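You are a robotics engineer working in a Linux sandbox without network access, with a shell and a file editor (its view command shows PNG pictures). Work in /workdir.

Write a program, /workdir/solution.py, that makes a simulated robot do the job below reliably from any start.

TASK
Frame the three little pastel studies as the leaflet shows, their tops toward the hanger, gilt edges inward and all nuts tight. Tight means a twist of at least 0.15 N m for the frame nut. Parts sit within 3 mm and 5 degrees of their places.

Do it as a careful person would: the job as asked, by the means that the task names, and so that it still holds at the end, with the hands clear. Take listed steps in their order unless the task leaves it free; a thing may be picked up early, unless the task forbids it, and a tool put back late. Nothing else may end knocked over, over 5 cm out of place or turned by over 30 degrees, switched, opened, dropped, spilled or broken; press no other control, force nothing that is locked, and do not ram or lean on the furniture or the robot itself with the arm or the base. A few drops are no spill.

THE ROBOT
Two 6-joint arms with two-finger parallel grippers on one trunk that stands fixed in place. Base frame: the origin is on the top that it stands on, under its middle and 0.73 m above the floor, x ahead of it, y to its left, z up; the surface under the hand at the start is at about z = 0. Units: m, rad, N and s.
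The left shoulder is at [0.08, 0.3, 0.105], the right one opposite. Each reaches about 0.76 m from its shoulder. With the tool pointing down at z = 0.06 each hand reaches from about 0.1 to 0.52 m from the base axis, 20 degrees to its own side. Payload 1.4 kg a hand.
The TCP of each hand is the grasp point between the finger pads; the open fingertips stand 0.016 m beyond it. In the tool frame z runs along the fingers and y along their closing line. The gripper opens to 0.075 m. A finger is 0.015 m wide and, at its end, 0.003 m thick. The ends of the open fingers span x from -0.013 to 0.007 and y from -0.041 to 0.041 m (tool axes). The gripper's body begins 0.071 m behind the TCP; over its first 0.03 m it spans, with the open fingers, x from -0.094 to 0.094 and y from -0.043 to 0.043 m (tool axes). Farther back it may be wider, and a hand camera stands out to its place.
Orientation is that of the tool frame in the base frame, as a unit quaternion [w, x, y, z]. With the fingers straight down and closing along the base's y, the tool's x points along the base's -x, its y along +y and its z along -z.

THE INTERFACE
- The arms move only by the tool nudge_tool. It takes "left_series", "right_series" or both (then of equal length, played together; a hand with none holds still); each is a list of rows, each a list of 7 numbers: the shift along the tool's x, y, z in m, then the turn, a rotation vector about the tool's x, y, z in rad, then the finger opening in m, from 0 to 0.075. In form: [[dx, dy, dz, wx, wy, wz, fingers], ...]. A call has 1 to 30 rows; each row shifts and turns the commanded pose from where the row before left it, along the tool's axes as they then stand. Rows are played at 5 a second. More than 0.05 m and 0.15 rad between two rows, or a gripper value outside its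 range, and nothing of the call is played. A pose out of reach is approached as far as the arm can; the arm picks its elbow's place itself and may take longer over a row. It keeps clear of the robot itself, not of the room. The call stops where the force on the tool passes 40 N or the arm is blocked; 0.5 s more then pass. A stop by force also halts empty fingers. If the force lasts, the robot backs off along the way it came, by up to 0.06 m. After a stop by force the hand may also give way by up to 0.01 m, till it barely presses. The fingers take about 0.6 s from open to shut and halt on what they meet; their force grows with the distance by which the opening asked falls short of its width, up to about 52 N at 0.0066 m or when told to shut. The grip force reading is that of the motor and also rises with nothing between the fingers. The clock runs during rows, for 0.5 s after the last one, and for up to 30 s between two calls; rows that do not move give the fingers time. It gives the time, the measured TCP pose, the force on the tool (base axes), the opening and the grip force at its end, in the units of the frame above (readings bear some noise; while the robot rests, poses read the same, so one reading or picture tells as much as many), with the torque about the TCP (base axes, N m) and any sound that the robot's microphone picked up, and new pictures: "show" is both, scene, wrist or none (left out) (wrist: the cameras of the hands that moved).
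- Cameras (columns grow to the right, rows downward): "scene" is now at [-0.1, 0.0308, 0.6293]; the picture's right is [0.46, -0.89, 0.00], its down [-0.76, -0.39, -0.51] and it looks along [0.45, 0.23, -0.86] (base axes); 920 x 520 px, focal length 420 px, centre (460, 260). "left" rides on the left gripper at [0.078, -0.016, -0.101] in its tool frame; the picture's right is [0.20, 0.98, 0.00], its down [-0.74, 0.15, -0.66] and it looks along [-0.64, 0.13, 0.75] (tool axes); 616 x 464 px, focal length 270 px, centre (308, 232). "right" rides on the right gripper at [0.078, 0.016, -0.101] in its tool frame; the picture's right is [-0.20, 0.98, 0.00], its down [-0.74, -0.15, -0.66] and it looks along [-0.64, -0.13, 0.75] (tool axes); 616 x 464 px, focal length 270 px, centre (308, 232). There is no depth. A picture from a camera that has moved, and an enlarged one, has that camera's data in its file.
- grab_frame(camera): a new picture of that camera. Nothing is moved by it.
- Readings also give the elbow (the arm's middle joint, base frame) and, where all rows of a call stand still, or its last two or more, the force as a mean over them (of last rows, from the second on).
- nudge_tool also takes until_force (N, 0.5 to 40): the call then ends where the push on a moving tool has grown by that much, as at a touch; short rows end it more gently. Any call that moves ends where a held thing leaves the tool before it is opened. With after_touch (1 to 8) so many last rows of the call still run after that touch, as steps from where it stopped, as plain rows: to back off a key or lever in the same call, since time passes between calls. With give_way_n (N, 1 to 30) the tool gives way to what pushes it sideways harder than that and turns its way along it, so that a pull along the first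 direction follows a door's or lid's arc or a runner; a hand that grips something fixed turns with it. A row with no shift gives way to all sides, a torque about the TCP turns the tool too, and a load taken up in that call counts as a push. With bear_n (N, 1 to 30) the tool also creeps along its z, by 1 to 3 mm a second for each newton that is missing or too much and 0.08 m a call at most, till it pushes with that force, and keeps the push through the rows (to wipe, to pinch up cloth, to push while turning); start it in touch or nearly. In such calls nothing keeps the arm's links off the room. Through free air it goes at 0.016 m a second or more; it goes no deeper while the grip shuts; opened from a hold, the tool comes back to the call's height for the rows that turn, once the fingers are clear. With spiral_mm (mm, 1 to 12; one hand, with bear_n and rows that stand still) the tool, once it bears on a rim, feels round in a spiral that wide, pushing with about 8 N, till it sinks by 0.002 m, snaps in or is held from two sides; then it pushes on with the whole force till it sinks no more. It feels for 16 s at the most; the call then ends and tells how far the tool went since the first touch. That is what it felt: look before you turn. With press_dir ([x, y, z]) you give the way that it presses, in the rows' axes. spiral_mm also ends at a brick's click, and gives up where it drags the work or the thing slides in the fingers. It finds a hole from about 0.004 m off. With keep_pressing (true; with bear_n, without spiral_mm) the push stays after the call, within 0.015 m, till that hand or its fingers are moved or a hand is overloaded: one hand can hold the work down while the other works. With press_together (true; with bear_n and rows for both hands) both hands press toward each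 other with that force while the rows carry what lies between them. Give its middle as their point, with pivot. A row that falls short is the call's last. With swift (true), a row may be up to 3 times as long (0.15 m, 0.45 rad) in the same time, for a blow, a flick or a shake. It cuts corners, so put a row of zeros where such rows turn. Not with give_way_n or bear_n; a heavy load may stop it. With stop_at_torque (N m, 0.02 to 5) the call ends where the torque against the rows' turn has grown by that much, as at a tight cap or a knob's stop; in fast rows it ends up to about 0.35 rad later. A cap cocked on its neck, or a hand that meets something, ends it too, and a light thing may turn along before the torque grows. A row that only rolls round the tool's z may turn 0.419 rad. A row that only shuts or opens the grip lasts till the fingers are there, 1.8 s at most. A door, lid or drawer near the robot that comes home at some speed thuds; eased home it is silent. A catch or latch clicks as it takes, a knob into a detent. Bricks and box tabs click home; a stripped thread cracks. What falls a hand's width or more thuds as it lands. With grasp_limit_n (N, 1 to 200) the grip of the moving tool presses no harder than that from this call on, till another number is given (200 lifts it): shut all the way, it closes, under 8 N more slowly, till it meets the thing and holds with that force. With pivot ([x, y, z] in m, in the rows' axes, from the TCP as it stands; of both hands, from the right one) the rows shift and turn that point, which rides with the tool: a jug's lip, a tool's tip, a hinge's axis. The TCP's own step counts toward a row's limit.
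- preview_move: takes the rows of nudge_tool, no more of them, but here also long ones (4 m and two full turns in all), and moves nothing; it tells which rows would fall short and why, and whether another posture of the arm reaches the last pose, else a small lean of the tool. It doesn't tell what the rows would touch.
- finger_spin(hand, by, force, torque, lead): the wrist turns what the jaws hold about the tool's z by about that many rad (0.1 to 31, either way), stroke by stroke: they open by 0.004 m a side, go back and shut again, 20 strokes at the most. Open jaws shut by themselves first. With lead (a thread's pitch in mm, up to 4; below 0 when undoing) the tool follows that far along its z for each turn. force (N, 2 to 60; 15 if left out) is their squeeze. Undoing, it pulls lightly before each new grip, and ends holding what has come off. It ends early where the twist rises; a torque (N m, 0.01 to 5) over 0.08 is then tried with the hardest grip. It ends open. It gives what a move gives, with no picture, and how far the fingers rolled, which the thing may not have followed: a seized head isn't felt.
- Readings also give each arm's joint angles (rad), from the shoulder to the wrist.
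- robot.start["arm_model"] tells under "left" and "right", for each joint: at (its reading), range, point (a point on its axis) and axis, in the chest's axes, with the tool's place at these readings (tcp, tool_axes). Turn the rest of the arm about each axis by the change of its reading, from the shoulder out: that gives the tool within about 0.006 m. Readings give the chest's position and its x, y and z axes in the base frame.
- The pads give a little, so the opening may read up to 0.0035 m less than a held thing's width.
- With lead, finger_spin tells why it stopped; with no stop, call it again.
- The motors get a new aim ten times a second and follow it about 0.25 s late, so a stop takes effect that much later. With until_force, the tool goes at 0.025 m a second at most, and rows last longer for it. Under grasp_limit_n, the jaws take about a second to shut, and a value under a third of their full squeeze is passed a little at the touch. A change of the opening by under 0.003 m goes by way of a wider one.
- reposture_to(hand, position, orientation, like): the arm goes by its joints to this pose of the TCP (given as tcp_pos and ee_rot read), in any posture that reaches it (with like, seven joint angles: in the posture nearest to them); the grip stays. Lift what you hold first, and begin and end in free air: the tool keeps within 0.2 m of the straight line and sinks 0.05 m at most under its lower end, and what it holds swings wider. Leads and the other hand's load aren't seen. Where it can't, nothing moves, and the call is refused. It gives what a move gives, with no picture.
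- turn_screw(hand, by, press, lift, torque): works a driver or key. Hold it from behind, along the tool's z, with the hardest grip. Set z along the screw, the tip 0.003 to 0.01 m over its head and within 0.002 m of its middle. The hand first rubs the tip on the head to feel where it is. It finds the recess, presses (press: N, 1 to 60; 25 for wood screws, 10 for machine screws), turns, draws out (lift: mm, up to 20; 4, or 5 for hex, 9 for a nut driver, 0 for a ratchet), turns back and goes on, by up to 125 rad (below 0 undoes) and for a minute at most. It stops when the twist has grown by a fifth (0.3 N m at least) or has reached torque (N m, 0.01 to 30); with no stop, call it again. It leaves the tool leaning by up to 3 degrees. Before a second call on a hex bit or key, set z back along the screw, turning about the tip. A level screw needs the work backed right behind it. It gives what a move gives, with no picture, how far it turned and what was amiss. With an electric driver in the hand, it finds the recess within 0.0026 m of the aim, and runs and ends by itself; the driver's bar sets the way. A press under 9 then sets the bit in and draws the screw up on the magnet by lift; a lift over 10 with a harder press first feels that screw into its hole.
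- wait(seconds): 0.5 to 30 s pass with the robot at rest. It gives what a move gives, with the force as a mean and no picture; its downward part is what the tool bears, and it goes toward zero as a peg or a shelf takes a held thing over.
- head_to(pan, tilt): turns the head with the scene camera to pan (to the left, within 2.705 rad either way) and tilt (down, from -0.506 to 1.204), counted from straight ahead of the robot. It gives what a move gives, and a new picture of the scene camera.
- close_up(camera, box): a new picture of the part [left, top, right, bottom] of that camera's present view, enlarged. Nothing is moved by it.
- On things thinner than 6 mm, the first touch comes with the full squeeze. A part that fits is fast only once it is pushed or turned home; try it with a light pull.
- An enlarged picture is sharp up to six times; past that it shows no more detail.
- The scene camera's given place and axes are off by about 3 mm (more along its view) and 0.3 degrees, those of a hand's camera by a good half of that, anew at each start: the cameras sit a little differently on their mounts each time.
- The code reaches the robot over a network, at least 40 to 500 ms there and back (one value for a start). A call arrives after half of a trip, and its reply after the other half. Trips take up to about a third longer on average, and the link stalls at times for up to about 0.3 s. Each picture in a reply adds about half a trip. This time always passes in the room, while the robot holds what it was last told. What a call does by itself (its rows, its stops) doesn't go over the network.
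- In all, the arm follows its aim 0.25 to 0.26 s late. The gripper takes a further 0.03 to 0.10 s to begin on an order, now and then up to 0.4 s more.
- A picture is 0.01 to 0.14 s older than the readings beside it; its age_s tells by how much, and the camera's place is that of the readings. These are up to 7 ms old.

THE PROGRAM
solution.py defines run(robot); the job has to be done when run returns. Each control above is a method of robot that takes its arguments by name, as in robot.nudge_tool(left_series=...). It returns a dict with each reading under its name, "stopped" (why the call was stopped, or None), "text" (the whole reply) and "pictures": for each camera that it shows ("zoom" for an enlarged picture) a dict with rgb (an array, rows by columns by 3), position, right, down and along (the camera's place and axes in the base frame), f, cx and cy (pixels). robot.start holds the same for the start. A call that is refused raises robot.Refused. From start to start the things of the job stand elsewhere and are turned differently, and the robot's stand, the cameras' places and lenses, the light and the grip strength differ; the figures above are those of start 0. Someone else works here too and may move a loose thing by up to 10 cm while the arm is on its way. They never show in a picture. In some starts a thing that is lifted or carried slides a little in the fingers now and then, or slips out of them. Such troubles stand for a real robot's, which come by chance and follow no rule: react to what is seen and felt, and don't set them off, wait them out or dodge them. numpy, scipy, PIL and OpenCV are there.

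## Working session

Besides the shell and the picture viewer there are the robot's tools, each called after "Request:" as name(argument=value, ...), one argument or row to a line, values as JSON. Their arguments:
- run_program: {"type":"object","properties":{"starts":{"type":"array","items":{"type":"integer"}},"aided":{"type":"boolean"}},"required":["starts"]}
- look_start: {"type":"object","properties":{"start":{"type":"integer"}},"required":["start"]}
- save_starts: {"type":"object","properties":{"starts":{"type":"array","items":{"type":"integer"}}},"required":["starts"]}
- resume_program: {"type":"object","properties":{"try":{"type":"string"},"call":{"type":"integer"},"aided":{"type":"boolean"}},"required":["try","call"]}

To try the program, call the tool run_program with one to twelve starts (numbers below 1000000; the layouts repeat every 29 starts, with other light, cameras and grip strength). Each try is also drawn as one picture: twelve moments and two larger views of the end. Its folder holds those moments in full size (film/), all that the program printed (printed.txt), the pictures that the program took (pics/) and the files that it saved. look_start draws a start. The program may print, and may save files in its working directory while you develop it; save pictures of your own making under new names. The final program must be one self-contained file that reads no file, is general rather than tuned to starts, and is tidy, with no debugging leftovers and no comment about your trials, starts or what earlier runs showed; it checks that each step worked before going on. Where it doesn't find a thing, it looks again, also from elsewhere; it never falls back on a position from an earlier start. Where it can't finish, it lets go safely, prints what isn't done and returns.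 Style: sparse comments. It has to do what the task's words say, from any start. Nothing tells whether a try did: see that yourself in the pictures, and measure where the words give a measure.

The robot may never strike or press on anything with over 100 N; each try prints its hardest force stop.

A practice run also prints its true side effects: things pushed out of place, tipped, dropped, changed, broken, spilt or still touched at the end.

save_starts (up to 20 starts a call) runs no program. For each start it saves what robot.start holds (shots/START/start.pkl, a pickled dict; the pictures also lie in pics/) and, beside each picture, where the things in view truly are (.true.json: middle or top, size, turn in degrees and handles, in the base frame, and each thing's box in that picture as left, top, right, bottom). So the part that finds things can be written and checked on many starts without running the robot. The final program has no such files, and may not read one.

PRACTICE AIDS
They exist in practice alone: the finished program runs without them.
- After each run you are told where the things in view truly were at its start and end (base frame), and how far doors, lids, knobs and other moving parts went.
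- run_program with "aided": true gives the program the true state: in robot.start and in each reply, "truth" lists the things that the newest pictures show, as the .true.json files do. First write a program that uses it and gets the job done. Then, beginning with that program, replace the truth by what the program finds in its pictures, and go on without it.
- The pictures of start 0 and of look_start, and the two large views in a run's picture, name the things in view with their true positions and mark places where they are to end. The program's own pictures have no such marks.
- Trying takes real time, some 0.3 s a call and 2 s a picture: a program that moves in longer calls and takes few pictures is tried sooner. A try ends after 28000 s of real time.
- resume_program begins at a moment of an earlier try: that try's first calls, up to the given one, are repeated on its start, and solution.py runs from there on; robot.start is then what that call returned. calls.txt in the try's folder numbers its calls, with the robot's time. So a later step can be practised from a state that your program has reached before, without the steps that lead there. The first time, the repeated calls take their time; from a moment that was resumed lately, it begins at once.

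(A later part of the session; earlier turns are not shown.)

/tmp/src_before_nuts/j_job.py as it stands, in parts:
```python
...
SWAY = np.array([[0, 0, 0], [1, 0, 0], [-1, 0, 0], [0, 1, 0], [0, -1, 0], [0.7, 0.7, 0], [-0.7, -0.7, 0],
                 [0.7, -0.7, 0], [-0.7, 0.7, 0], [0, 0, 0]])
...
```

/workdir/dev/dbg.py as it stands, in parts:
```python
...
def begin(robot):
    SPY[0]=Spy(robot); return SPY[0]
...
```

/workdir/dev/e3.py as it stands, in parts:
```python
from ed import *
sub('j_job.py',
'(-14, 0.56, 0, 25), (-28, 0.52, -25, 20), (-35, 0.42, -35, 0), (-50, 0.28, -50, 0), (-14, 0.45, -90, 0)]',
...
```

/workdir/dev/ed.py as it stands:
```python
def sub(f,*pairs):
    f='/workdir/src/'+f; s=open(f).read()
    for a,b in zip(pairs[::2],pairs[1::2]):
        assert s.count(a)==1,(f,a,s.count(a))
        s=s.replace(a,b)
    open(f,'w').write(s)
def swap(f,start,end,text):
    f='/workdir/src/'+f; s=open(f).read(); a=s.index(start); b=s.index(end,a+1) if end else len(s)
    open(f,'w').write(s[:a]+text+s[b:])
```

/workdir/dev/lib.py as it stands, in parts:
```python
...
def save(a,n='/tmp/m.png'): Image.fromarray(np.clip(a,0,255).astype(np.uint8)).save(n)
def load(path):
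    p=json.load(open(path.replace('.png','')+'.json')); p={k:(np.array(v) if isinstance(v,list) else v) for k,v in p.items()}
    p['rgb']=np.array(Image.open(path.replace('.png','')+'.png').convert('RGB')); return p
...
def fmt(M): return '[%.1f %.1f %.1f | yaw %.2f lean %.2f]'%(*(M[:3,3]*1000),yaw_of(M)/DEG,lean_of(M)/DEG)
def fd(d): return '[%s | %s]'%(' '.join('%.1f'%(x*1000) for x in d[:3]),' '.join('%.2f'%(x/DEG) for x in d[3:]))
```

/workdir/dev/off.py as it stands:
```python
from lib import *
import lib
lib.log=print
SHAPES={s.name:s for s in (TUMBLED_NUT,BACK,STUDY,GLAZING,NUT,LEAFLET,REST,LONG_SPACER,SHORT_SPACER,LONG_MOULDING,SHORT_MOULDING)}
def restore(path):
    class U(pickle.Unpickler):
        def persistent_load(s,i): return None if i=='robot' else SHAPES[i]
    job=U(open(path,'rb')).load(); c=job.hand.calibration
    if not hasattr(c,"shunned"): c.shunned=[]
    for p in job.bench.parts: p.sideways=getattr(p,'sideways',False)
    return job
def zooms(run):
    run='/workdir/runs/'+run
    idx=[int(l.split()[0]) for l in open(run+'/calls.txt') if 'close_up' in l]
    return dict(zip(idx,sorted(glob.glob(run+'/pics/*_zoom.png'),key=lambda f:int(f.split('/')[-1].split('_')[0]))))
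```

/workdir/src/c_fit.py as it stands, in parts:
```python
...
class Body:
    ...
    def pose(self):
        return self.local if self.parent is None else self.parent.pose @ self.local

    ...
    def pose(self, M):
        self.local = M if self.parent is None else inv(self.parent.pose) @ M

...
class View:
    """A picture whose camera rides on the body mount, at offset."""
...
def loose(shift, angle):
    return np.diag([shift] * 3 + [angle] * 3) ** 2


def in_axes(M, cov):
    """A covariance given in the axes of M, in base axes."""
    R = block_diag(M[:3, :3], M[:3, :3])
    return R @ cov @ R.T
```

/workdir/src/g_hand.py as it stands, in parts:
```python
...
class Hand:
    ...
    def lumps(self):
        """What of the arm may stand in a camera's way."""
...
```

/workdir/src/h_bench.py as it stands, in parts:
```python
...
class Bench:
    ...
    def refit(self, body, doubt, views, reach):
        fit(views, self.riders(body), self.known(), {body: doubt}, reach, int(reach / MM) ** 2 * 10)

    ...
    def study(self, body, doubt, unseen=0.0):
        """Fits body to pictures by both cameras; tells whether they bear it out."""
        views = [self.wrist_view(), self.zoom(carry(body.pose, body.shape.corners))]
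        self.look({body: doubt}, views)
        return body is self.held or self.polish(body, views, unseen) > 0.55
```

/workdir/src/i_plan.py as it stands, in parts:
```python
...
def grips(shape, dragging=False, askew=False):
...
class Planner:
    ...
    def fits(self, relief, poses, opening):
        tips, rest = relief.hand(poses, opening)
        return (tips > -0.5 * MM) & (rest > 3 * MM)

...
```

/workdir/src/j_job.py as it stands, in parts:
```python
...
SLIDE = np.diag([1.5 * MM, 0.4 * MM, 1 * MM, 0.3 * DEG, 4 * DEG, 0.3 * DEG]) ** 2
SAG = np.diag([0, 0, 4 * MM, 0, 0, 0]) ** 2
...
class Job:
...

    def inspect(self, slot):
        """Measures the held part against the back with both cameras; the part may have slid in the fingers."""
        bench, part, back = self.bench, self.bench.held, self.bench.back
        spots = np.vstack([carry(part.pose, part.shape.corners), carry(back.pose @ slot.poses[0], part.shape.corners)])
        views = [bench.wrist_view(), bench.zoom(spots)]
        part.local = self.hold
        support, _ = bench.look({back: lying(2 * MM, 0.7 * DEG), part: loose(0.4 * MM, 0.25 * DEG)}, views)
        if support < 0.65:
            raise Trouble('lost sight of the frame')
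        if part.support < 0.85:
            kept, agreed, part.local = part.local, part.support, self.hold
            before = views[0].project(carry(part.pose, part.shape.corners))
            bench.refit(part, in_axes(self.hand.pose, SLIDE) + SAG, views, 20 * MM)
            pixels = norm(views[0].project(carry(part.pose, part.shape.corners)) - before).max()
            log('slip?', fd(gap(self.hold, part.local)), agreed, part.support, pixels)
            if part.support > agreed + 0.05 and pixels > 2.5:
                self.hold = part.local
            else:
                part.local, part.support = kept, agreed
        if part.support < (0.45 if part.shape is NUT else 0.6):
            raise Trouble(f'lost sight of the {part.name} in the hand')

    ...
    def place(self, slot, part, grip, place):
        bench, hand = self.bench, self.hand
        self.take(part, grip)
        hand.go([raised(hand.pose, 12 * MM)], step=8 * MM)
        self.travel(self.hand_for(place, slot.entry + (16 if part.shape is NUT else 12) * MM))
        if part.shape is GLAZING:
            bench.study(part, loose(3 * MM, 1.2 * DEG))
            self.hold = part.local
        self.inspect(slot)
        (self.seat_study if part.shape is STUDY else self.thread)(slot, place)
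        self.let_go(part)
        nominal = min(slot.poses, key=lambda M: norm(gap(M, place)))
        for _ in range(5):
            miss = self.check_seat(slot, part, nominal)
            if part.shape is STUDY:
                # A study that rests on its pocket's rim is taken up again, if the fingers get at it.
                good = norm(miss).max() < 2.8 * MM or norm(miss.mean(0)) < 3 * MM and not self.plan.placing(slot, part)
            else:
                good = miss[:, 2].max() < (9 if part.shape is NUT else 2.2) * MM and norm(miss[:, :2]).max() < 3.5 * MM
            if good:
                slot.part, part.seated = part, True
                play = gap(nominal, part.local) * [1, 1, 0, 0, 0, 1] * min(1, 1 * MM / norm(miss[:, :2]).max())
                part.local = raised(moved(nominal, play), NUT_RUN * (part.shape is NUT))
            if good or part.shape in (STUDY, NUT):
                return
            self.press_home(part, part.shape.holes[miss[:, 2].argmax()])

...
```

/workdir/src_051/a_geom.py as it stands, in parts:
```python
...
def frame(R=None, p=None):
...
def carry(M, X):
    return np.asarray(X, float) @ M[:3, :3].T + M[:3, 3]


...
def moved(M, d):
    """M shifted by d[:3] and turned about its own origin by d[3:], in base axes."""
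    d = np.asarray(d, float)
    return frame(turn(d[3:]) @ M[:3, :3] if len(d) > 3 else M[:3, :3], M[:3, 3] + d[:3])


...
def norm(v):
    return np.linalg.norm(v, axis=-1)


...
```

```bash
cd /workdir; python3 - <<'E'
from PIL import Image
import glob
fs=sorted(glob.glob('runs/051_start74/f453_*.jpg')); print(fs)
ims=[Image.open(f) for f in fs]
W=sum(i.width for i in ims); H=max(i.height for i in ims)
m=Image.new('RGB',(W,H)); x=0
for i in ims: m.paste(i,(x,0)); x+=i.width
m.save('/tmp/m.png')
E
grep -h -A8 "^grip glazing" runs/051_*/log.txt | grep "ggla" | sed 's/.*fit#\([0-9]*\) \([a-z]*\) reach \([0-9]*\).*ggla:\([0-9./]*\).*/\1 \2 \3 \4/' | tr '\n' ';'
```

```text
['runs/051_start74/f453_0.jpg', 'runs/051_start74/f453_1.jpg']
362 look 10 0.73/150;364 look 6 0.76/126;443 look 10 0.94/150;445 look 6 1.00/128;342 look 10 1.00/151;344 look 6 1.00/129;449 look 10 1.00/146;451 look 6 1.00/130;502 look 10 1.00/150;504 look 6 1.00/127;451 look 10 0.50/144;453 look 6 0.48/127;489 look 10 1.00/143;491 look 6 1.00/128;344 look 10 1.00/150;346 look 6 1.00/129;
```

View /tmp/m.png

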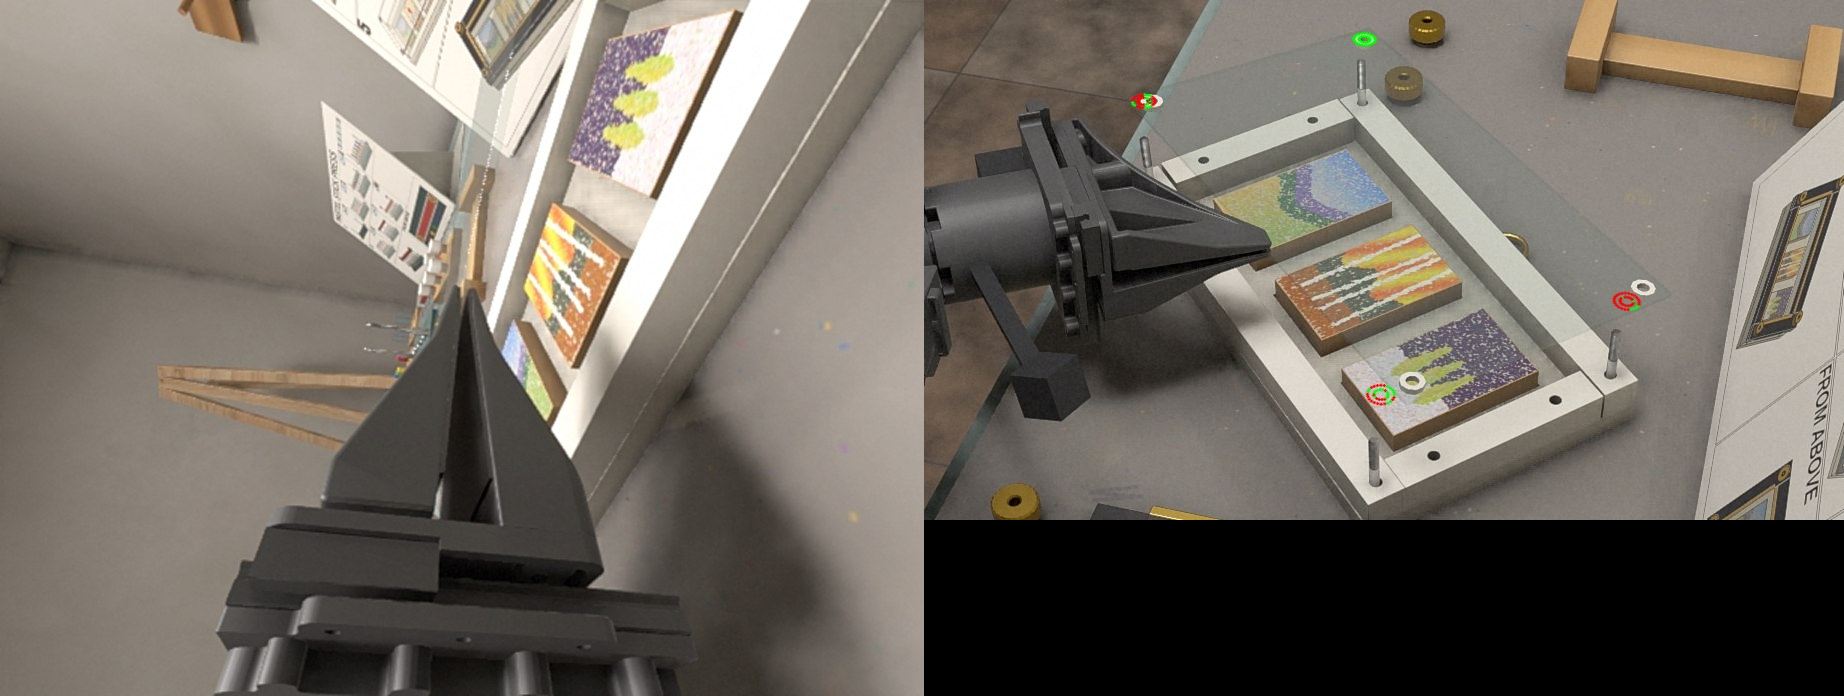

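```bash
cd /workdir/dev; sed -n 173,223p ../src/c_fit.py; python3 - <<'E'
from ed import *
sub('j_job.py',"bench.refit(part, in_axes(self.hand.pose, SLIDE) + SAG, views, 20 * MM)","bench.refit(part, self.slip_doubt(), views, (30 if part.shape is GLAZING else 20) * MM)",
"""    def inspect(self, slot):""",'''    def slip_doubt(self):
        """How the held part may have slid, and turned about the pads."""
        hand, part, lever = self.hand, self.bench.held, np.eye(6)
        lever[:3, 3:] = np.cross(np.eye(3), part.pose[:3, 3] - carry(hand.pose, PAD)).T
        return lever @ in_axes(hand.pose, SLIDE) @ lever.T + (loose(2 * MM, 0.8 * DEG) if part.shape is GLAZING else SAG)

    def inspect(self, slot):''',
"""            bench.study(part, loose(3 * MM, 1.2 * DEG))
            self.hold = part.local
""","""            bench.study(part, loose(3 * MM, 1.2 * DEG))
            self.hold = part.local if part.support > 0.85 else self.hold
""")
E
cat > /tmp/t74.py <<'E'
import sys; sys.path.insert(0,'/workdir/dev')
from off import *
j=restore('/workdir/runs/051_start74/ck_453.pkl'); b=j.bench; z=zooms('051_start74')
views=[View(load(z[453]),b.head,blockers=j.hand.lumps())]
g=b.held; l0=g.local.copy()
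orig=min(grips(GLAZING).held,key=lambda M:norm(gap(inv(M),l0)*[1,1,1,.1,.1,.1])); print(fd(gap(inv(orig),l0)))
for l in (l0,inv(orig)):
  for k in range(3):
    g.local=moved(l,np.random.randn(6)*[1e-3,1e-3,1e-3,.003,.003,.003]); t=time.process_time()
    b.refit(g,j.slip_doubt(),views,30*MM); print('%.2f'%g.support,fd(gap(l,g.local)),fmt(g.pose),time.process_time()-t)
E
cd ..; python3 /tmp/t74.py
```

```text
def fit(views, fitted, bodies, priors, reach, tries=0):
    """Moves the bodies in priors {body: covariance}, parents first, till the fitted ones match the views.

    Sets each fitted body's support (share of its visible edges found) and seen (their amount),
    and returns the covariance of the poses."""
    free = list(priors)
    expected = [b.local for b in free]
    spread = np.linalg.cholesky(block_diag(*priors.values()))
    stiffness = np.linalg.inv(spread @ spread.T)
    rng = np.random.default_rng(0)
    for b in fitted:
        b.support = b.seen = 0.0
    stages = [(reach, tries), (max(reach / 3, 2.5 * MM), 0), (2 * MM, 0)]
    for span, count in stages[0 if tries or reach > 3 * MM else 1:]:
        problem = Problem(views, fitted, bodies, free, span)
        if not problem.found:
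            return spread @ spread.T
        mean = np.concatenate([gap(b.pose, b.pose @ inv(b.local) @ M) for b, M in zip(free, expected)])
        blur = min(span / 5, 2.5 * MM)
        starts = [0 * mean] + (problem.candidates(mean, spread, blur, count, rng) if count else [])
        blurs = np.r_[blur, blur, blur, blur / 2, blur / 2, blur / 4, blur / 4, 0, 0] if span > 2 * MM else np.zeros(5)
        _, d, information = max((problem.settle(d, mean, stiffness, blurs) for d in starts), key=lambda r: r[0])
        for k, b in enumerate(free):
            b.pose = moved(b.pose, d[6 * k:6 * k + 6])
    agree = np.minimum(problem.match(d, 0.2 * MM)[0] / 0.45, 1)
    for e, a in zip(problem.found, np.split(agree, np.cumsum([len(e['X']) for e in problem.found]))):
        e['body'].support += a @ e['weight']
        e['body'].seen += e['weight'].sum()
    for b in fitted:
        b.support /= max(b.seen, 1e-6)
    return np.linalg.inv(information)[:len(spread), :len(spread)]


def agreement(bodies):
    """The support of the bodies taken together, and how much of them was seen."""
    seen = sum(b.seen for b in bodies)
    return sum(b.support * b.seen for b in bodies) / max(seen, 1e-6), seen


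def lying(shift, yaw, lift=0.01 * MM, lean=0.005 * DEG):
    return np.diag([shift, shift, lift, lean, lean, yaw]) ** 2


def loose(shift, angle):
    return np.diag([shift] * 3 + [angle] * 3) ** 2


def in_axes(M, cov):
    """A covariance given in the axes of M, in base axes."""
    R = block_diag(M[:3, :3], M[:3, :3])
    return R @ cov @ R.T
[-1.1 -2.5 -0.8 | 0.07 0.17 0.36]
1.00 [-6.1 2.8 9.8 | -1.46 -2.80 -0.70] [538.9 182.4 84.3 | yaw 47.72 lean 6.34] 0.10245593099999994
0.49 [1.8 -1.2 -1.0 | 0.25 0.08 -0.05] [526.6 186.5 89.5 | yaw 44.85 lean 4.51] 0.09694192299999993
0.50 [0.9 -0.1 -0.8 | 0.37 0.16 0.15] [527.3 186.9 88.4 | yaw 44.77 lean 4.31] 0.09559606200000004
1.00 [-7.2 0.4 9.0 | -1.40 -2.63 -0.34] [538.9 182.4 84.3 | yaw 47.72 lean 6.35] 0.09596275299999979
0.50 [-2.1 -0.9 -0.9 | 0.41 0.34 0.67] [529.2 187.5 86.6 | yaw 44.76 lean 4.27] 0.09505844299999988
0.50 [-1.5 -1.4 -1.1 | 0.50 0.34 0.60] [528.7 187.3 87.0 | yaw 44.76 lean 4.21] 0.09507141399999997
```

```bash
cd /workdir/dev; python3 - <<'E'
from ed import *
sub('j_job.py',"""            bench.refit(part, self.slip_doubt(), views, (30 if part.shape is GLAZING else 20) * MM)
""","""            fits = []
            for way in SWAY if part.shape is GLAZING else SWAY[:1]:
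                part.local = self.hold @ frame(None, way * 6 * MM)
                bench.refit(part, self.slip_doubt(), views, (30 if part.shape is GLAZING else 20) * MM)
                fits.append((part.support, part.local))
            part.support, part.local = max(fits, key=lambda f: f[0])
""")
E
cd ..; cat >> /tmp/t74.py <<'E'
for l in (l0,inv(orig)):
    r=[]
    for way in SWAY:
        g.local=l@frame(None,way*6*MM); b.refit(g,j.slip_doubt(),views,30*MM); r.append(round(g.support,2))
    print(np.array(r))
E
python3 /tmp/t74.py | tail -2; cat dev/build.py; cat dev/fake.py | head -40
```

```text
[0.49 0.48 0.99 0.49 1.   0.49 1.   0.97 0.49 0.49]
[1.   0.5  0.98 0.33 1.   0.49 1.   1.   0.35 1.  ]
"""concatenates src into the self-contained file, without the debugging calls"""
import ast, glob, re, sys
text='\n\n'.join(open(f).read().strip('\n')+'\n' for f in sorted(glob.glob('/workdir/src/[a-z]_*.py')))
DEBUG={'log','truth','step_done','setback'}
drop=set()
for n in ast.walk(ast.parse(text)):
    if isinstance(n,ast.Expr) and isinstance(n.value,ast.Call) and getattr(n.value.func,'id',None) in DEBUG:
        drop|=set(range(n.lineno,n.end_lineno+1))
text='\n'.join(l for k,l in enumerate(text.split('\n'),1) if k not in drop)
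tree=ast.parse(text)
assert not re.search(r'\b(mm|fd|fmt|log|truth)\(',text)
open(sys.argv[1],'w').write(text)
print(len(text.split('\n')),'lines; longest',max(map(len,text.split('\n'))))
"""offline: planning from a saved start"""
from lib import *
import lib
lib.log=print
def offline(s=0,x=None):
    class R: start=pickle.load(open(f'/workdir/shots/{s}/start.pkl','rb'))
    job=Job(R); b=job.bench
    t=json.load(open(f'/workdir/shots/{s}/pics/000_scene.true.json'))['things']; B=truth_bodies(t)
    back=B[0].pose
    B.append(Body(NUT,back@flat(-0.235,0.162,0)))
    for p in b.parts:
        o=next(o for o in B if o.shape is p.shape and (p.shape is not STUDY or p.name in o.name)); B.remove(o); p.pose=o.pose
    b.leaflet.pose=back@flat(-0.056,-0.157,0); b.rest.pose=raised(b.parts[12].pose,-0.026)
    b.mark_area()
    if x is not None: b.hand.calibration.x[:len(x)]=x
    return job
```

```bash
cd /workdir; cp -r src src_055; python3 dev/build.py /tmp/clean.py && python3 -c "import runpy; runpy.run_path('/tmp/clean.py')"; cat > solution.py <<'E'
import sys; sys.path.insert(0,'/workdir/dev')
from dbg import *
import lib
def run(robot):
    lib.run(begin(robot))
E
df -h /workdir | tail -1
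```

```text
2350 lines; longest 140
/dev/vda        252G   14G   68G  17% /
```

Request:
run_program(
  starts=[90,92,94,97,101,106,109,110,111,112,113,115],
)

```text
start 90: the program ran to its end; ended at 1751 s after 1267 calls; force stops 0; side effects: none; picture: runs/055_start90/film.png
truly, at the start (base frame, m): frame back middle [0.51, 0.138, 0.039], turned -178.0 degrees; little hill study middle [0.393, 0.288, 0.017], turned -178.0 degrees; little birch study middle [0.549, 0.292, 0.017], turned -178.0 degrees; little pear study middle [0.471, 0.29, 0.017], turned -178.0 degrees; long spacer middle [0.735, 0.314, 0.018], turned -178.0 degrees; short spacer middle [0.22, 0.061, 0.018], turned -88.0 degrees; long moulding middle [0.33, 0.129, 0.016], turned -88.0 degrees; short moulding middle [0.215, 0.231, 0.016], turned -88.0 degrees; long spacer middle [0.737, 0.266, 0.018], turned -178.0 degrees; short spacer middle [0.165, 0.059, 0.018], turned -88.0 degrees; long moulding middle [0.274, 0.127, 0.016], turned -88.0 degrees; short moulding middle [0.16, 0.229, 0.016], turned -88.0 degrees; glazing sheet middle [0.763, 0.041, 0.036], turned -88.0 degrees; frame nut middle [0.753, 0.216, 0.016], turned -178.0 degrees; frame nut middle [0.693, 0.215, 0.016], turned -178.0 degrees; frame nut middle [0.325, 0.304, 0.016], turned -178.0 degrees
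truly, at the end (base frame, m): frame back middle [0.332, 0.164, 0.039], turned -121.0 degrees; little hill study middle [0.361, 0.233, 0.026], turned -121.0 degrees; little birch study middle [0.323, 0.17, 0.026], turned -121.0 degrees; little pear study middle [0.284, 0.107, 0.026], turned -121.0 degrees; long spacer middle [0.264, 0.205, 0.03], turned -121.0 degrees; short spacer middle [0.387, 0.277, 0.03], turned -31.0 degrees; long moulding middle [0.38, 0.135, 0.049], turned 59.0 degrees; short moulding middle [0.258, 0.063, 0.049], turned -31.0 degrees; long spacer middle [0.381, 0.135, 0.03], turned -121.0 degrees; short spacer middle [0.258, 0.063, 0.03], turned -31.0 degrees; long moulding middle [0.263, 0.205, 0.049], turned -121.0 degrees; short moulding middle [0.387, 0.278, 0.049], turned 149.0 degrees; glazing sheet middle [0.322, 0.171, 0.04], turned -121.0 degrees; frame nut middle [0.445, 0.242, 0.063], turned 152.0 degrees; frame nut middle [0.328, 0.312, 0.063], turned 132.0 degrees; frame nut middle [0.199, 0.098, 0.063], turned 9.0 degrees
Setback: the short spacer is not where it was
The studies are framed and all four nuts are tight.

start 92: the program ran to its end; ended at 1954 s after 1378 calls; force stops 0; side effects: none; picture: runs/055_start92/film.png
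truly, at the start (base frame, m): frame back middle [0.503, 0.122, 0.039], turned 178.0 degrees; little hill study middle [0.395, 0.279, 0.017], turned 178.0 degrees; little birch study middle [0.551, 0.273, 0.017], turned 178.0 degrees; little pear study middle [0.473, 0.276, 0.017], turned 178.0 degrees; long spacer middle [0.739, 0.283, 0.018], turned 178.0 degrees; short spacer middle [0.208, 0.064, 0.018], turned -92.0 degrees; long moulding middle [0.323, 0.124, 0.016], turned -92.0 degrees; short moulding middle [0.215, 0.233, 0.016], turned -92.0 degrees; long spacer middle [0.737, 0.235, 0.018], turned 178.0 degrees; short spacer middle [0.153, 0.066, 0.018], turned -92.0 degrees; long moulding middle [0.267, 0.126, 0.016], turned -92.0 degrees; short moulding middle [0.16, 0.235, 0.016], turned -92.0 degrees; glazing sheet middle [0.749, 0.009, 0.036], turned -92.0 degrees; frame nut middle [0.75, 0.184, 0.016], turned 178.0 degrees; frame nut middle [0.69, 0.186, 0.016], turned 178.0 degrees; frame nut middle [0.329, 0.299, 0.016], turned 178.0 degrees
truly, at the end (base frame, m): frame back middle [0.295, 0.139, 0.039], turned -157.0 degrees; little hill study middle [0.358, 0.178, 0.026], turned -157.0 degrees; little birch study middle [0.29, 0.149, 0.026], turned -157.0 degrees; little pear study middle [0.221, 0.121, 0.026], turned -157.0 degrees; long spacer middle [0.264, 0.212, 0.03], turned -157.0 degrees; short spacer middle [0.406, 0.198, 0.03], turned -67.0 degrees; long moulding middle [0.317, 0.087, 0.049], turned 23.0 degrees; short moulding middle [0.175, 0.1, 0.049], turned -67.0 degrees; long spacer middle [0.317, 0.087, 0.03], turned -157.0 degrees; short spacer middle [0.175, 0.101, 0.03], turned 113.0 degrees; long moulding middle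 [0.264, 0.212, 0.049], turned -157.0 degrees; short moulding middle [0.405, 0.198, 0.049], turned 113.0 degrees; glazing sheet middle [0.29, 0.15, 0.04], turned -157.0 degrees; frame nut middle [0.432, 0.135, 0.063], turned -98.0 degrees; frame nut middle [0.379, 0.261, 0.063], turned -99.0 degrees; frame nut middle [0.202, 0.038, 0.063], turned -9.0 degrees
The studies are framed and all four nuts are tight.

start 94: the program ran to its end; ended at 2068 s after 1183 calls; force stops 0; side effects: none; picture: runs/055_start94/film.png
truly, at the start (base frame, m): frame back middle [0.504, 0.137, 0.039], turned 178.0 degrees; little hill study middle [0.397, 0.295, 0.017], turned 178.0 degrees; little birch study middle [0.553, 0.289, 0.017], turned 178.0 degrees; little pear study middle [0.475, 0.292, 0.017], turned 178.0 degrees; long spacer middle [0.741, 0.298, 0.018], turned 178.0 degrees; short spacer middle [0.21, 0.08, 0.018], turned -92.0 degrees; long moulding middle [0.324, 0.141, 0.016], turned -92.0 degrees; short moulding middle [0.216, 0.25, 0.016], turned -92.0 degrees; long spacer middle [0.739, 0.25, 0.018], turned 178.0 degrees; short spacer middle [0.155, 0.082, 0.018], turned -92.0 degrees; long moulding middle [0.268, 0.143, 0.016], turned -92.0 degrees; short moulding middle [0.162, 0.252, 0.016], turned -92.0 degrees; glazing sheet middle [0.75, 0.024, 0.036], turned -92.0 degrees; frame nut middle [0.752, 0.199, 0.016], turned 178.0 degrees; frame nut middle [0.692, 0.202, 0.016], turned 178.0 degrees; frame nut middle [0.331, 0.315, 0.016], turned 178.0 degrees
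truly, at the end (base frame, m): frame back middle [0.338, 0.177, 0.039], turned -120.0 degrees; little hill study middle [0.364, 0.246, 0.026], turned -120.0 degrees; little birch study middle [0.327, 0.182, 0.026], turned -120.0 degrees; little pear study middle [0.29, 0.119, 0.026], turned -120.0 degrees; long spacer middle [0.268, 0.217, 0.03], turned -120.0 degrees; short spacer middle [0.39, 0.291, 0.03], turned -30.0 degrees; long moulding middle [0.268, 0.217, 0.049], turned -120.0 degrees; short moulding middle [0.264, 0.075, 0.049], turned -30.0 degrees; long spacer middle [0.386, 0.149, 0.03], turned -120.0 degrees; short spacer middle [0.264, 0.075, 0.03], turned -30.0 degrees; long moulding middle [0.386, 0.149, 0.049], turned 60.0 degrees; short moulding middle [0.39, 0.291, 0.049], turned 150.0 degrees; glazing sheet middle [0.327, 0.184, 0.04], turned -120.0 degrees; frame nut middle [0.449, 0.257, 0.063], turned 142.0 degrees; frame nut middle [0.332, 0.325, 0.063], turned -42.0 degrees; frame nut middle [0.206, 0.109, 0.063], turned -54.0 degrees
The studies are framed and all four nuts are tight.

start 97: the program ran to its end; ended at 2143 s after 1419 calls; force stops 0; side effects: none; picture: runs/055_start97/film.png
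truly, at the start (base frame, m): frame back middle [0.496, 0.139, 0.039], turned 179.0 degrees; little hill study middle [0.387, 0.295, 0.017], turned 179.0 degrees; little birch study middle [0.543, 0.292, 0.017], turned 179.0 degrees; little pear study middle [0.465, 0.294, 0.017], turned 179.0 degrees; long spacer middle [0.73, 0.304, 0.018], turned 179.0 degrees; short spacer middle [0.203, 0.078, 0.018], turned -91.0 degrees; long moulding middle [0.316, 0.14, 0.016], turned -91.0 degrees; short moulding middle [0.207, 0.248, 0.016], turned -91.0 degrees; long spacer middle [0.729, 0.256, 0.018], turned 179.0 degrees; short spacer middle [0.148, 0.079, 0.018], turned -91.0 degrees; long moulding middle [0.26, 0.141, 0.016], turned -91.0 degrees; short moulding middle [0.152, 0.249, 0.016], turned -91.0 degrees; glazing sheet middle [0.744, 0.03, 0.036], turned -91.0 degrees; frame nut middle [0.743, 0.205, 0.016], turned 179.0 degrees; frame nut middle [0.683, 0.206, 0.016], turned 179.0 degrees; frame nut middle [0.321, 0.315, 0.016], turned 179.0 degrees
truly, at the end (base frame, m): frame back middle [0.336, 0.158, 0.039], turned -134.0 degrees; little hill study middle [0.379, 0.218, 0.026], turned -134.0 degrees; little birch study middle [0.328, 0.165, 0.026], turned -134.0 degrees; little pear study middle [0.276, 0.113, 0.026], turned -134.0 degrees; long spacer middle [0.278, 0.213, 0.03], turned -134.0 degrees; short spacer middle [0.415, 0.256, 0.03], turned -44.0 degrees; long moulding middle [0.376, 0.119, 0.049], turned 46.0 degrees; short moulding middle [0.241, 0.075, 0.049], turned -44.0 degrees; long spacer middle [0.376, 0.119, 0.03], turned -134.0 degrees; short spacer middle [0.241, 0.075, 0.03], turned 136.0 degrees; long moulding middle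 [0.279, 0.213, 0.049], turned -134.0 degrees; short moulding middle [0.414, 0.256, 0.049], turned 136.0 degrees; glazing sheet middle [0.327, 0.166, 0.04], turned -134.0 degrees; frame nut middle [0.463, 0.209, 0.063], turned 129.0 degrees; frame nut middle [0.365, 0.303, 0.063], turned -82.0 degrees; frame nut middle [0.29, 0.029, 0.063], turned 88.0 degrees
The studies are framed and all four nuts are tight.

start 101: the program ran to its end; ended at 1832 s after 1270 calls; force stops 0; side effects: none; picture: runs/055_start101/film.png
truly, at the start (base frame, m): frame back middle [0.524, 0.135, 0.039], turned 179.0 degrees; little hill study middle [0.413, 0.29, 0.017], turned 179.0 degrees; little birch study middle [0.569, 0.288, 0.017], turned 179.0 degrees; little pear study middle [0.491, 0.289, 0.017], turned 179.0 degrees; long spacer middle [0.756, 0.302, 0.018], turned 179.0 degrees; short spacer middle [0.231, 0.071, 0.018], turned -91.0 degrees; long moulding middle [0.344, 0.134, 0.016], turned -91.0 degrees; short moulding middle [0.233, 0.241, 0.016], turned -91.0 degrees; long spacer middle [0.756, 0.254, 0.018], turned 179.0 degrees; short spacer middle [0.176, 0.071, 0.018], turned -91.0 degrees; long moulding middle [0.288, 0.135, 0.016], turned -91.0 degrees; short moulding middle [0.178, 0.241, 0.016], turned -91.0 degrees; glazing sheet middle [0.772, 0.028, 0.036], turned -91.0 degrees; frame nut middle [0.77, 0.203, 0.016], turned 179.0 degrees; frame nut middle [0.71, 0.204, 0.016], turned 179.0 degrees; frame nut middle [0.346, 0.309, 0.016], turned 179.0 degrees
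truly, at the end (base frame, m): frame back middle [0.348, 0.184, 0.039], turned -121.0 degrees; little hill study middle [0.377, 0.253, 0.026], turned -121.0 degrees; little birch study middle [0.338, 0.19, 0.026], turned -122.0 degrees; little pear study middle [0.299, 0.127, 0.026], turned -121.0 degrees; long spacer middle [0.28, 0.226, 0.03], turned -121.0 degrees; short spacer middle [0.404, 0.297, 0.03], turned -31.0 degrees; long moulding middle [0.28, 0.225, 0.049], turned -121.0 degrees; short moulding middle [0.273, 0.083, 0.049], turned -31.0 degrees; long spacer middle [0.396, 0.155, 0.03], turned -121.0 degrees; short spacer middle [0.273, 0.083, 0.03], turned -31.0 degrees; long moulding middle [0.396, 0.155, 0.049], turned 59.0 degrees; short moulding middle [0.402, 0.298, 0.049], turned 149.0 degrees; glazing sheet middle [0.338, 0.191, 0.04], turned -121.0 degrees; frame nut middle [0.345, 0.332, 0.063], turned -48.0 degrees; frame nut middle [0.461, 0.262, 0.063], turned 119.0 degrees; frame nut middle [0.331, 0.048, 0.063], turned 158.0 degrees
Setback: the short spacer is not where it was
The studies are framed and all four nuts are tight.

start 106: the program ran to its end; ended at 1717 s after 1307 calls; force stops 0; side effects: none; picture: runs/055_start106/film.png
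truly, at the start (base frame, m): frame back middle [0.509, 0.13, 0.039], turned -179.0 degrees; little hill study middle [0.394, 0.282, 0.017], turned -179.0 degrees; little birch study middle [0.55, 0.284, 0.017], turned -179.0 degrees; little pear study middle [0.472, 0.283, 0.017], turned -179.0 degrees; long spacer middle [0.736, 0.303, 0.018], turned -179.0 degrees; short spacer middle [0.218, 0.058, 0.018], turned -89.0 degrees; long moulding middle [0.329, 0.124, 0.016], turned -89.0 degrees; short moulding middle [0.215, 0.228, 0.016], turned -89.0 degrees; long spacer middle [0.737, 0.255, 0.018], turned -179.0 degrees; short spacer middle [0.163, 0.057, 0.018], turned -89.0 degrees; long moulding middle [0.273, 0.124, 0.016], turned -89.0 degrees; short moulding middle [0.16, 0.227, 0.016], turned -89.0 degrees; glazing sheet middle [0.76, 0.03, 0.036], turned -89.0 degrees; frame nut middle [0.753, 0.205, 0.016], turned -179.0 degrees; frame nut middle [0.693, 0.204, 0.016], turned -179.0 degrees; frame nut middle [0.326, 0.299, 0.016], turned -179.0 degrees
truly, at the end (base frame, m): frame back middle [0.311, 0.175, 0.039], turned -126.0 degrees; little hill study middle [0.344, 0.241, 0.026], turned -126.0 degrees; little birch study middle [0.301, 0.182, 0.026], turned -126.0 degrees; little pear study middle [0.258, 0.122, 0.026], turned -126.0 degrees; long spacer middle [0.246, 0.222, 0.03], turned -126.0 degrees; short spacer middle [0.375, 0.284, 0.03], turned -36.0 degrees; long moulding middle [0.356, 0.142, 0.049], turned 54.0 degrees; short moulding middle [0.228, 0.08, 0.049], turned -35.0 degrees; long spacer middle [0.356, 0.142, 0.03], turned -126.0 degrees; short spacer middle [0.228, 0.08, 0.03], turned 144.0 degrees; long moulding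 middle [0.246, 0.221, 0.049], turned -126.0 degrees; short moulding middle [0.374, 0.283, 0.049], turned 144.0 degrees; glazing sheet middle [0.301, 0.182, 0.04], turned -126.0 degrees; frame nut middle [0.43, 0.244, 0.063], turned -76.0 degrees; frame nut middle [0.319, 0.323, 0.063], turned 163.0 degrees; frame nut middle [0.174, 0.12, 0.063], turned -118.0 degrees
The studies are framed and all four nuts are tight.

start 109: the program ran to its end; ended at 1726 s after 1276 calls; force stops 0; side effects: none; picture: runs/055_start109/film.png
truly, at the start (base frame, m): frame back middle [0.507, 0.128, 0.039], turned 180.0 degrees; little hill study middle [0.395, 0.282, 0.017], turned 180.0 degrees; little birch study middle [0.551, 0.281, 0.017], turned 180.0 degrees; little pear study middle [0.473, 0.282, 0.017], turned 180.0 degrees; long spacer middle [0.738, 0.296, 0.018], turned 180.0 degrees; short spacer middle [0.215, 0.061, 0.018], turned -90.0 degrees; long moulding middle [0.327, 0.126, 0.016], turned -90.0 degrees; short moulding middle [0.216, 0.231, 0.016], turned -90.0 degrees; long spacer middle [0.738, 0.248, 0.018], turned 180.0 degrees; short spacer middle [0.16, 0.062, 0.018], turned -90.0 degrees; long moulding middle [0.271, 0.126, 0.016], turned -90.0 degrees; short moulding middle [0.161, 0.232, 0.016], turned -90.0 degrees; glazing sheet middle [0.756, 0.022, 0.036], turned -90.0 degrees; frame nut middle [0.753, 0.198, 0.016], turned 180.0 degrees; frame nut middle [0.693, 0.198, 0.016], turned 180.0 degrees; frame nut middle [0.328, 0.301, 0.016], turned 180.0 degrees
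truly, at the end (base frame, m): frame back middle [0.366, 0.165, 0.039], turned -120.0 degrees; little hill study middle [0.393, 0.234, 0.026], turned -120.0 degrees; little birch study middle [0.356, 0.17, 0.026], turned -120.0 degrees; little pear study middle [0.318, 0.106, 0.026], turned -120.0 degrees; long spacer middle [0.297, 0.205, 0.03], turned -120.0 degrees; short spacer middle [0.418, 0.28, 0.03], turned -30.0 degrees; long moulding middle [0.414, 0.137, 0.049], turned 60.0 degrees; short moulding middle [0.293, 0.063, 0.049], turned -30.0 degrees; long spacer middle [0.414, 0.136, 0.03], turned -120.0 degrees; short spacer middle [0.293, 0.063, 0.03], turned 150.0 degrees; long moulding middle [0.297, 0.205, 0.049], turned -120.0 degrees; short moulding middle [0.419, 0.279, 0.049], turned 150.0 degrees; glazing sheet middle [0.355, 0.171, 0.04], turned -120.0 degrees; frame nut middle [0.477, 0.245, 0.063], turned -71.0 degrees; frame nut middle [0.352, 0.028, 0.063], turned -27.0 degrees; frame nut middle [0.234, 0.097, 0.063], turned -112.0 degrees
The studies are framed and all four nuts are tight.

start 110: the program ran to its end; ended at 2049 s after 1295 calls; force stops 0; side effects: none; picture: runs/055_start110/film.png
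truly, at the start (base frame, m): frame back middle [0.51, 0.139, 0.039], turned -179.0 degrees; little hill study middle [0.395, 0.291, 0.017], turned -179.0 degrees; little birch study middle [0.551, 0.293, 0.017], turned -179.0 degrees; little pear study middle [0.473, 0.292, 0.017], turned -179.0 degrees; long spacer middle [0.738, 0.312, 0.018], turned -179.0 degrees; short spacer middle [0.219, 0.066, 0.018], turned -89.0 degrees; long moulding middle [0.33, 0.133, 0.016], turned -89.0 degrees; short moulding middle [0.217, 0.236, 0.016], turned -89.0 degrees; long spacer middle [0.738, 0.264, 0.018], turned -179.0 degrees; short spacer middle [0.164, 0.065, 0.018], turned -89.0 degrees; long moulding middle [0.274, 0.132, 0.016], turned -89.0 degrees; short moulding middle [0.162, 0.235, 0.016], turned -89.0 degrees; glazing sheet middle [0.762, 0.04, 0.036], turned -89.0 degrees; frame nut middle [0.754, 0.214, 0.016], turned -179.0 degrees; frame nut middle [0.694, 0.214, 0.016], turned -179.0 degrees; frame nut middle [0.328, 0.308, 0.016], turned -179.0 degrees
truly, at the end (base frame, m): frame back middle [0.338, 0.178, 0.039], turned -124.0 degrees; little hill study middle [0.371, 0.245, 0.026], turned -124.0 degrees; little birch study middle [0.328, 0.184, 0.026], turned -124.0 degrees; little pear study middle [0.286, 0.124, 0.026], turned -124.0 degrees; long spacer middle [0.272, 0.223, 0.03], turned -124.0 degrees; short spacer middle [0.399, 0.289, 0.03], turned -34.0 degrees; long moulding middle [0.385, 0.147, 0.049], turned 56.0 degrees; short moulding middle [0.258, 0.082, 0.049], turned -34.0 degrees; long spacer middle [0.385, 0.146, 0.03], turned -124.0 degrees; short spacer middle [0.258, 0.081, 0.03], turned 146.0 degrees; long moulding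 middle [0.273, 0.223, 0.049], turned -124.0 degrees; short moulding middle [0.399, 0.288, 0.049], turned 146.0 degrees; glazing sheet middle [0.329, 0.186, 0.04], turned -124.0 degrees; frame nut middle [0.455, 0.25, 0.063], turned 151.0 degrees; frame nut middle [0.343, 0.326, 0.063], turned 122.0 degrees; frame nut middle [0.202, 0.12, 0.063], turned -77.0 degrees
Setback: the birch is not where it was
The studies are framed and all four nuts are tight.

start 111: the program ran to its end; ended at 1807 s after 1340 calls; force stops 0; side effects: none; picture: runs/055_start111/film.png
truly, at the start (base frame, m): frame back middle [0.524, 0.143, 0.039], turned -180.0 degrees; little hill study middle [0.41, 0.296, 0.017], turned -180.0 degrees; little birch study middle [0.566, 0.297, 0.017], turned -180.0 degrees; little pear study middle [0.488, 0.297, 0.017], turned -180.0 degrees; long spacer middle [0.752, 0.315, 0.018], turned -180.0 degrees; short spacer middle [0.232, 0.073, 0.018], turned -90.0 degrees; long moulding middle [0.344, 0.138, 0.016], turned -90.0 degrees; short moulding middle [0.231, 0.243, 0.016], turned -90.0 degrees; long spacer middle [0.753, 0.267, 0.018], turned -180.0 degrees; short spacer middle [0.177, 0.072, 0.018], turned -90.0 degrees; long moulding middle [0.288, 0.138, 0.016], turned -90.0 degrees; short moulding middle [0.176, 0.242, 0.016], turned -90.0 degrees; glazing sheet middle [0.775, 0.042, 0.036], turned -90.0 degrees; frame nut middle [0.768, 0.217, 0.016], turned -180.0 degrees; frame nut middle [0.708, 0.216, 0.016], turned -180.0 degrees; frame nut middle [0.342, 0.313, 0.016], turned -180.0 degrees
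truly, at the end (base frame, m): frame back middle [0.339, 0.197, 0.039], turned -139.0 degrees; little hill study middle [0.387, 0.253, 0.026], turned -139.0 degrees; little birch study middle [0.331, 0.205, 0.026], turned -139.0 degrees; little pear study middle [0.275, 0.157, 0.026], turned -139.0 degrees; long spacer middle [0.286, 0.257, 0.03], turned -139.0 degrees; short spacer middle [0.425, 0.288, 0.03], turned -49.0 degrees; long moulding middle [0.286, 0.257, 0.049], turned -139.0 degrees; short moulding middle [0.237, 0.123, 0.049], turned -49.0 degrees; long spacer middle [0.375, 0.154, 0.03], turned -139.0 degrees; short spacer middle [0.236, 0.123, 0.03], turned -49.0 degrees; long moulding middle [0.375, 0.154, 0.049], turned 41.0 degrees; short moulding middle [0.426, 0.287, 0.049], turned 131.0 degrees; glazing sheet middle [0.331, 0.206, 0.04], turned -139.0 degrees; frame nut middle [0.47, 0.236, 0.063], turned 172.0 degrees; frame nut middle [0.381, 0.339, 0.063], turned -13.0 degrees; frame nut middle [0.193, 0.174, 0.063], turned 112.0 degrees
Setback: the arm stopped: stopped in row 8 (left hand): the held thing left the tool; the commanded pose is now the measured one
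The studies are framed and all four nuts are tight.

start 112: the program ran to its end; ended at 1979 s after 1309 calls; force stops 0; side effects: none; picture: runs/055_start112/film.png
truly, at the start (base frame, m): frame back middle [0.504, 0.128, 0.039], turned 180.0 degrees; little hill study middle [0.392, 0.283, 0.017], turned 180.0 degrees; little birch study middle [0.548, 0.282, 0.017], turned 180.0 degrees; little pear study middle [0.47, 0.282, 0.017], turned 180.0 degrees; long spacer middle [0.735, 0.297, 0.018], turned 180.0 degrees; short spacer middle [0.211, 0.062, 0.018], turned -90.0 degrees; long moulding middle [0.324, 0.126, 0.016], turned -90.0 degrees; short moulding middle [0.212, 0.232, 0.016], turned -90.0 degrees; long spacer middle [0.734, 0.249, 0.018], turned 180.0 degrees; short spacer middle [0.156, 0.062, 0.018], turned -90.0 degrees; long moulding middle [0.268, 0.126, 0.016], turned -90.0 degrees; short moulding middle [0.157, 0.232, 0.016], turned -90.0 degrees; glazing sheet middle [0.753, 0.023, 0.036], turned -90.0 degrees; frame nut middle [0.749, 0.199, 0.016], turned 180.0 degrees; frame nut middle [0.689, 0.199, 0.016], turned 180.0 degrees; frame nut middle [0.325, 0.301, 0.016], turned 180.0 degrees
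truly, at the end (base frame, m): frame back middle [0.318, 0.182, 0.039], turned -156.0 degrees; little hill study middle [0.381, 0.221, 0.026], turned -156.0 degrees; little birch study middle [0.313, 0.191, 0.026], turned -156.0 degrees; little pear study middle [0.245, 0.162, 0.026], turned -156.0 degrees; long spacer middle [0.286, 0.255, 0.03], turned -156.0 degrees; short spacer middle [0.428, 0.243, 0.03], turned -66.0 degrees; long moulding middle [0.341, 0.13, 0.049], turned 24.0 degrees; short moulding middle [0.199, 0.142, 0.049], turned -66.0 degrees; long spacer middle [0.341, 0.13, 0.03], turned -156.0 degrees; short spacer middle [0.199, 0.142, 0.03], turned -66.0 degrees; long moulding middle [0.286, 0.254, 0.049], turned -156.0 degrees; short moulding middle [0.427, 0.243, 0.049], turned 114.0 degrees; glazing sheet middle [0.314, 0.193, 0.04], turned -156.0 degrees; frame nut middle [0.455, 0.181, 0.063], turned 136.0 degrees; frame nut middle [0.4, 0.305, 0.063], turned 132.0 degrees; frame nut middle [0.226, 0.079, 0.063], turned 18.0 degrees
Setback: the hill is not where it was
Setback: the arm stopped: stopped in row 17 (left hand): the held thing left the tool; the commanded pose is now the measured one
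The studies are framed and all four nuts are tight.

start 113: the program ran to its end; ended at 1702 s after 1237 calls; force stops 0; side effects: none; picture: runs/055_start113/film.png
truly, at the start (base frame, m): frame back middle [0.505, 0.141, 0.039], turned -178.0 degrees; little hill study middle [0.388, 0.291, 0.017], turned -178.0 degrees; little birch study middle [0.544, 0.296, 0.017], turned -178.0 degrees; little pear study middle [0.466, 0.294, 0.017], turned -178.0 degrees; long spacer middle [0.73, 0.317, 0.018], turned -178.0 degrees; short spacer middle [0.215, 0.064, 0.018], turned -88.0 degrees; long moulding middle [0.325, 0.133, 0.016], turned -88.0 degrees; short moulding middle [0.21, 0.234, 0.016], turned -88.0 degrees; long spacer middle [0.731, 0.269, 0.018], turned -178.0 degrees; short spacer middle [0.16, 0.063, 0.018], turned -88.0 degrees; long moulding middle [0.269, 0.131, 0.016], turned -88.0 degrees; short moulding middle [0.155, 0.233, 0.016], turned -88.0 degrees; glazing sheet middle [0.758, 0.045, 0.036], turned -88.0 degrees; frame nut middle [0.748, 0.22, 0.016], turned -178.0 degrees; frame nut middle [0.688, 0.218, 0.016], turned -178.0 degrees; frame nut middle [0.32, 0.307, 0.016], turned -178.0 degrees
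truly, at the end (base frame, m): frame back middle [0.316, 0.179, 0.039], turned -126.0 degrees; little hill study middle [0.349, 0.245, 0.026], turned -126.0 degrees; little birch study middle [0.305, 0.186, 0.026], turned -126.0 degrees; little pear study middle [0.262, 0.125, 0.026], turned -126.0 degrees; long spacer middle [0.25, 0.225, 0.03], turned -126.0 degrees; short spacer middle [0.379, 0.288, 0.03], turned -36.0 degrees; long moulding middle [0.251, 0.226, 0.049], turned -125.0 degrees; short moulding middle [0.234, 0.084, 0.049], turned -36.0 degrees; long spacer middle [0.361, 0.146, 0.03], turned -126.0 degrees; short spacer middle [0.233, 0.084, 0.03], turned -35.0 degrees; long moulding middle [0.361, 0.146, 0.049], turned 55.0 degrees; short moulding middle [0.378, 0.288, 0.049], turned 144.0 degrees; glazing sheet middle [0.306, 0.187, 0.04], turned -126.0 degrees; frame nut middle [0.323, 0.327, 0.063], turned 153.0 degrees; frame nut middle [0.434, 0.248, 0.063], turned 125.0 degrees; frame nut middle [0.178, 0.124, 0.063], turned -171.0 degrees
The studies are framed and all four nuts are tight.

start 115: the program ran to its end; ended at 2005 s after 1205 calls; force stops 0; side effects: none; picture: runs/055_start115/film.png
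truly, at the start (base frame, m): frame back middle [0.504, 0.132, 0.039], turned 179.0 degrees; little hill study middle [0.394, 0.288, 0.017], turned 179.0 degrees; little birch study middle [0.55, 0.285, 0.017], turned 179.0 degrees; little pear study middle [0.472, 0.286, 0.017], turned 179.0 degrees; long spacer middle [0.737, 0.299, 0.018], turned 179.0 degrees; short spacer middle [0.211, 0.068, 0.018], turned -91.0 degrees; long moulding middle [0.324, 0.132, 0.016], turned -91.0 degrees; short moulding middle [0.214, 0.238, 0.016], turned -91.0 degrees; long spacer middle [0.736, 0.251, 0.018], turned 179.0 degrees; short spacer middle [0.156, 0.069, 0.018], turned -91.0 degrees; long moulding middle [0.268, 0.133, 0.016], turned -91.0 degrees; short moulding middle [0.159, 0.239, 0.016], turned -91.0 degrees; glazing sheet middle [0.753, 0.025, 0.036], turned -91.0 degrees; frame nut middle [0.751, 0.2, 0.016], turned 179.0 degrees; frame nut middle [0.691, 0.201, 0.016], turned 179.0 degrees; frame nut middle [0.327, 0.307, 0.016], turned 179.0 degrees
truly, at the end (base frame, m): frame back middle [0.313, 0.166, 0.039], turned -137.0 degrees; little hill study middle [0.359, 0.223, 0.026], turned -137.0 degrees; little birch study middle [0.305, 0.174, 0.026], turned -137.0 degrees; little pear study middle [0.25, 0.123, 0.026], turned -137.0 degrees; long spacer middle [0.258, 0.224, 0.03], turned -137.0 degrees; short spacer middle [0.397, 0.259, 0.03], turned -47.0 degrees; long moulding middle [0.351, 0.124, 0.049], turned 43.0 degrees; short moulding middle [0.213, 0.089, 0.049], turned -47.0 degrees; long spacer middle [0.351, 0.124, 0.03], turned -137.0 degrees; short spacer middle [0.213, 0.089, 0.03], turned -47.0 degrees; long moulding middle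 [0.259, 0.224, 0.049], turned -137.0 degrees; short moulding middle [0.397, 0.259, 0.049], turned 133.0 degrees; glazing sheet middle [0.304, 0.175, 0.04], turned -137.0 degrees; frame nut middle [0.443, 0.209, 0.063], turned 158.0 degrees; frame nut middle [0.35, 0.309, 0.063], turned 104.0 degrees; frame nut middle [0.167, 0.139, 0.063], turned -89.0 degrees
The studies are framed and all four nuts are tight.
```

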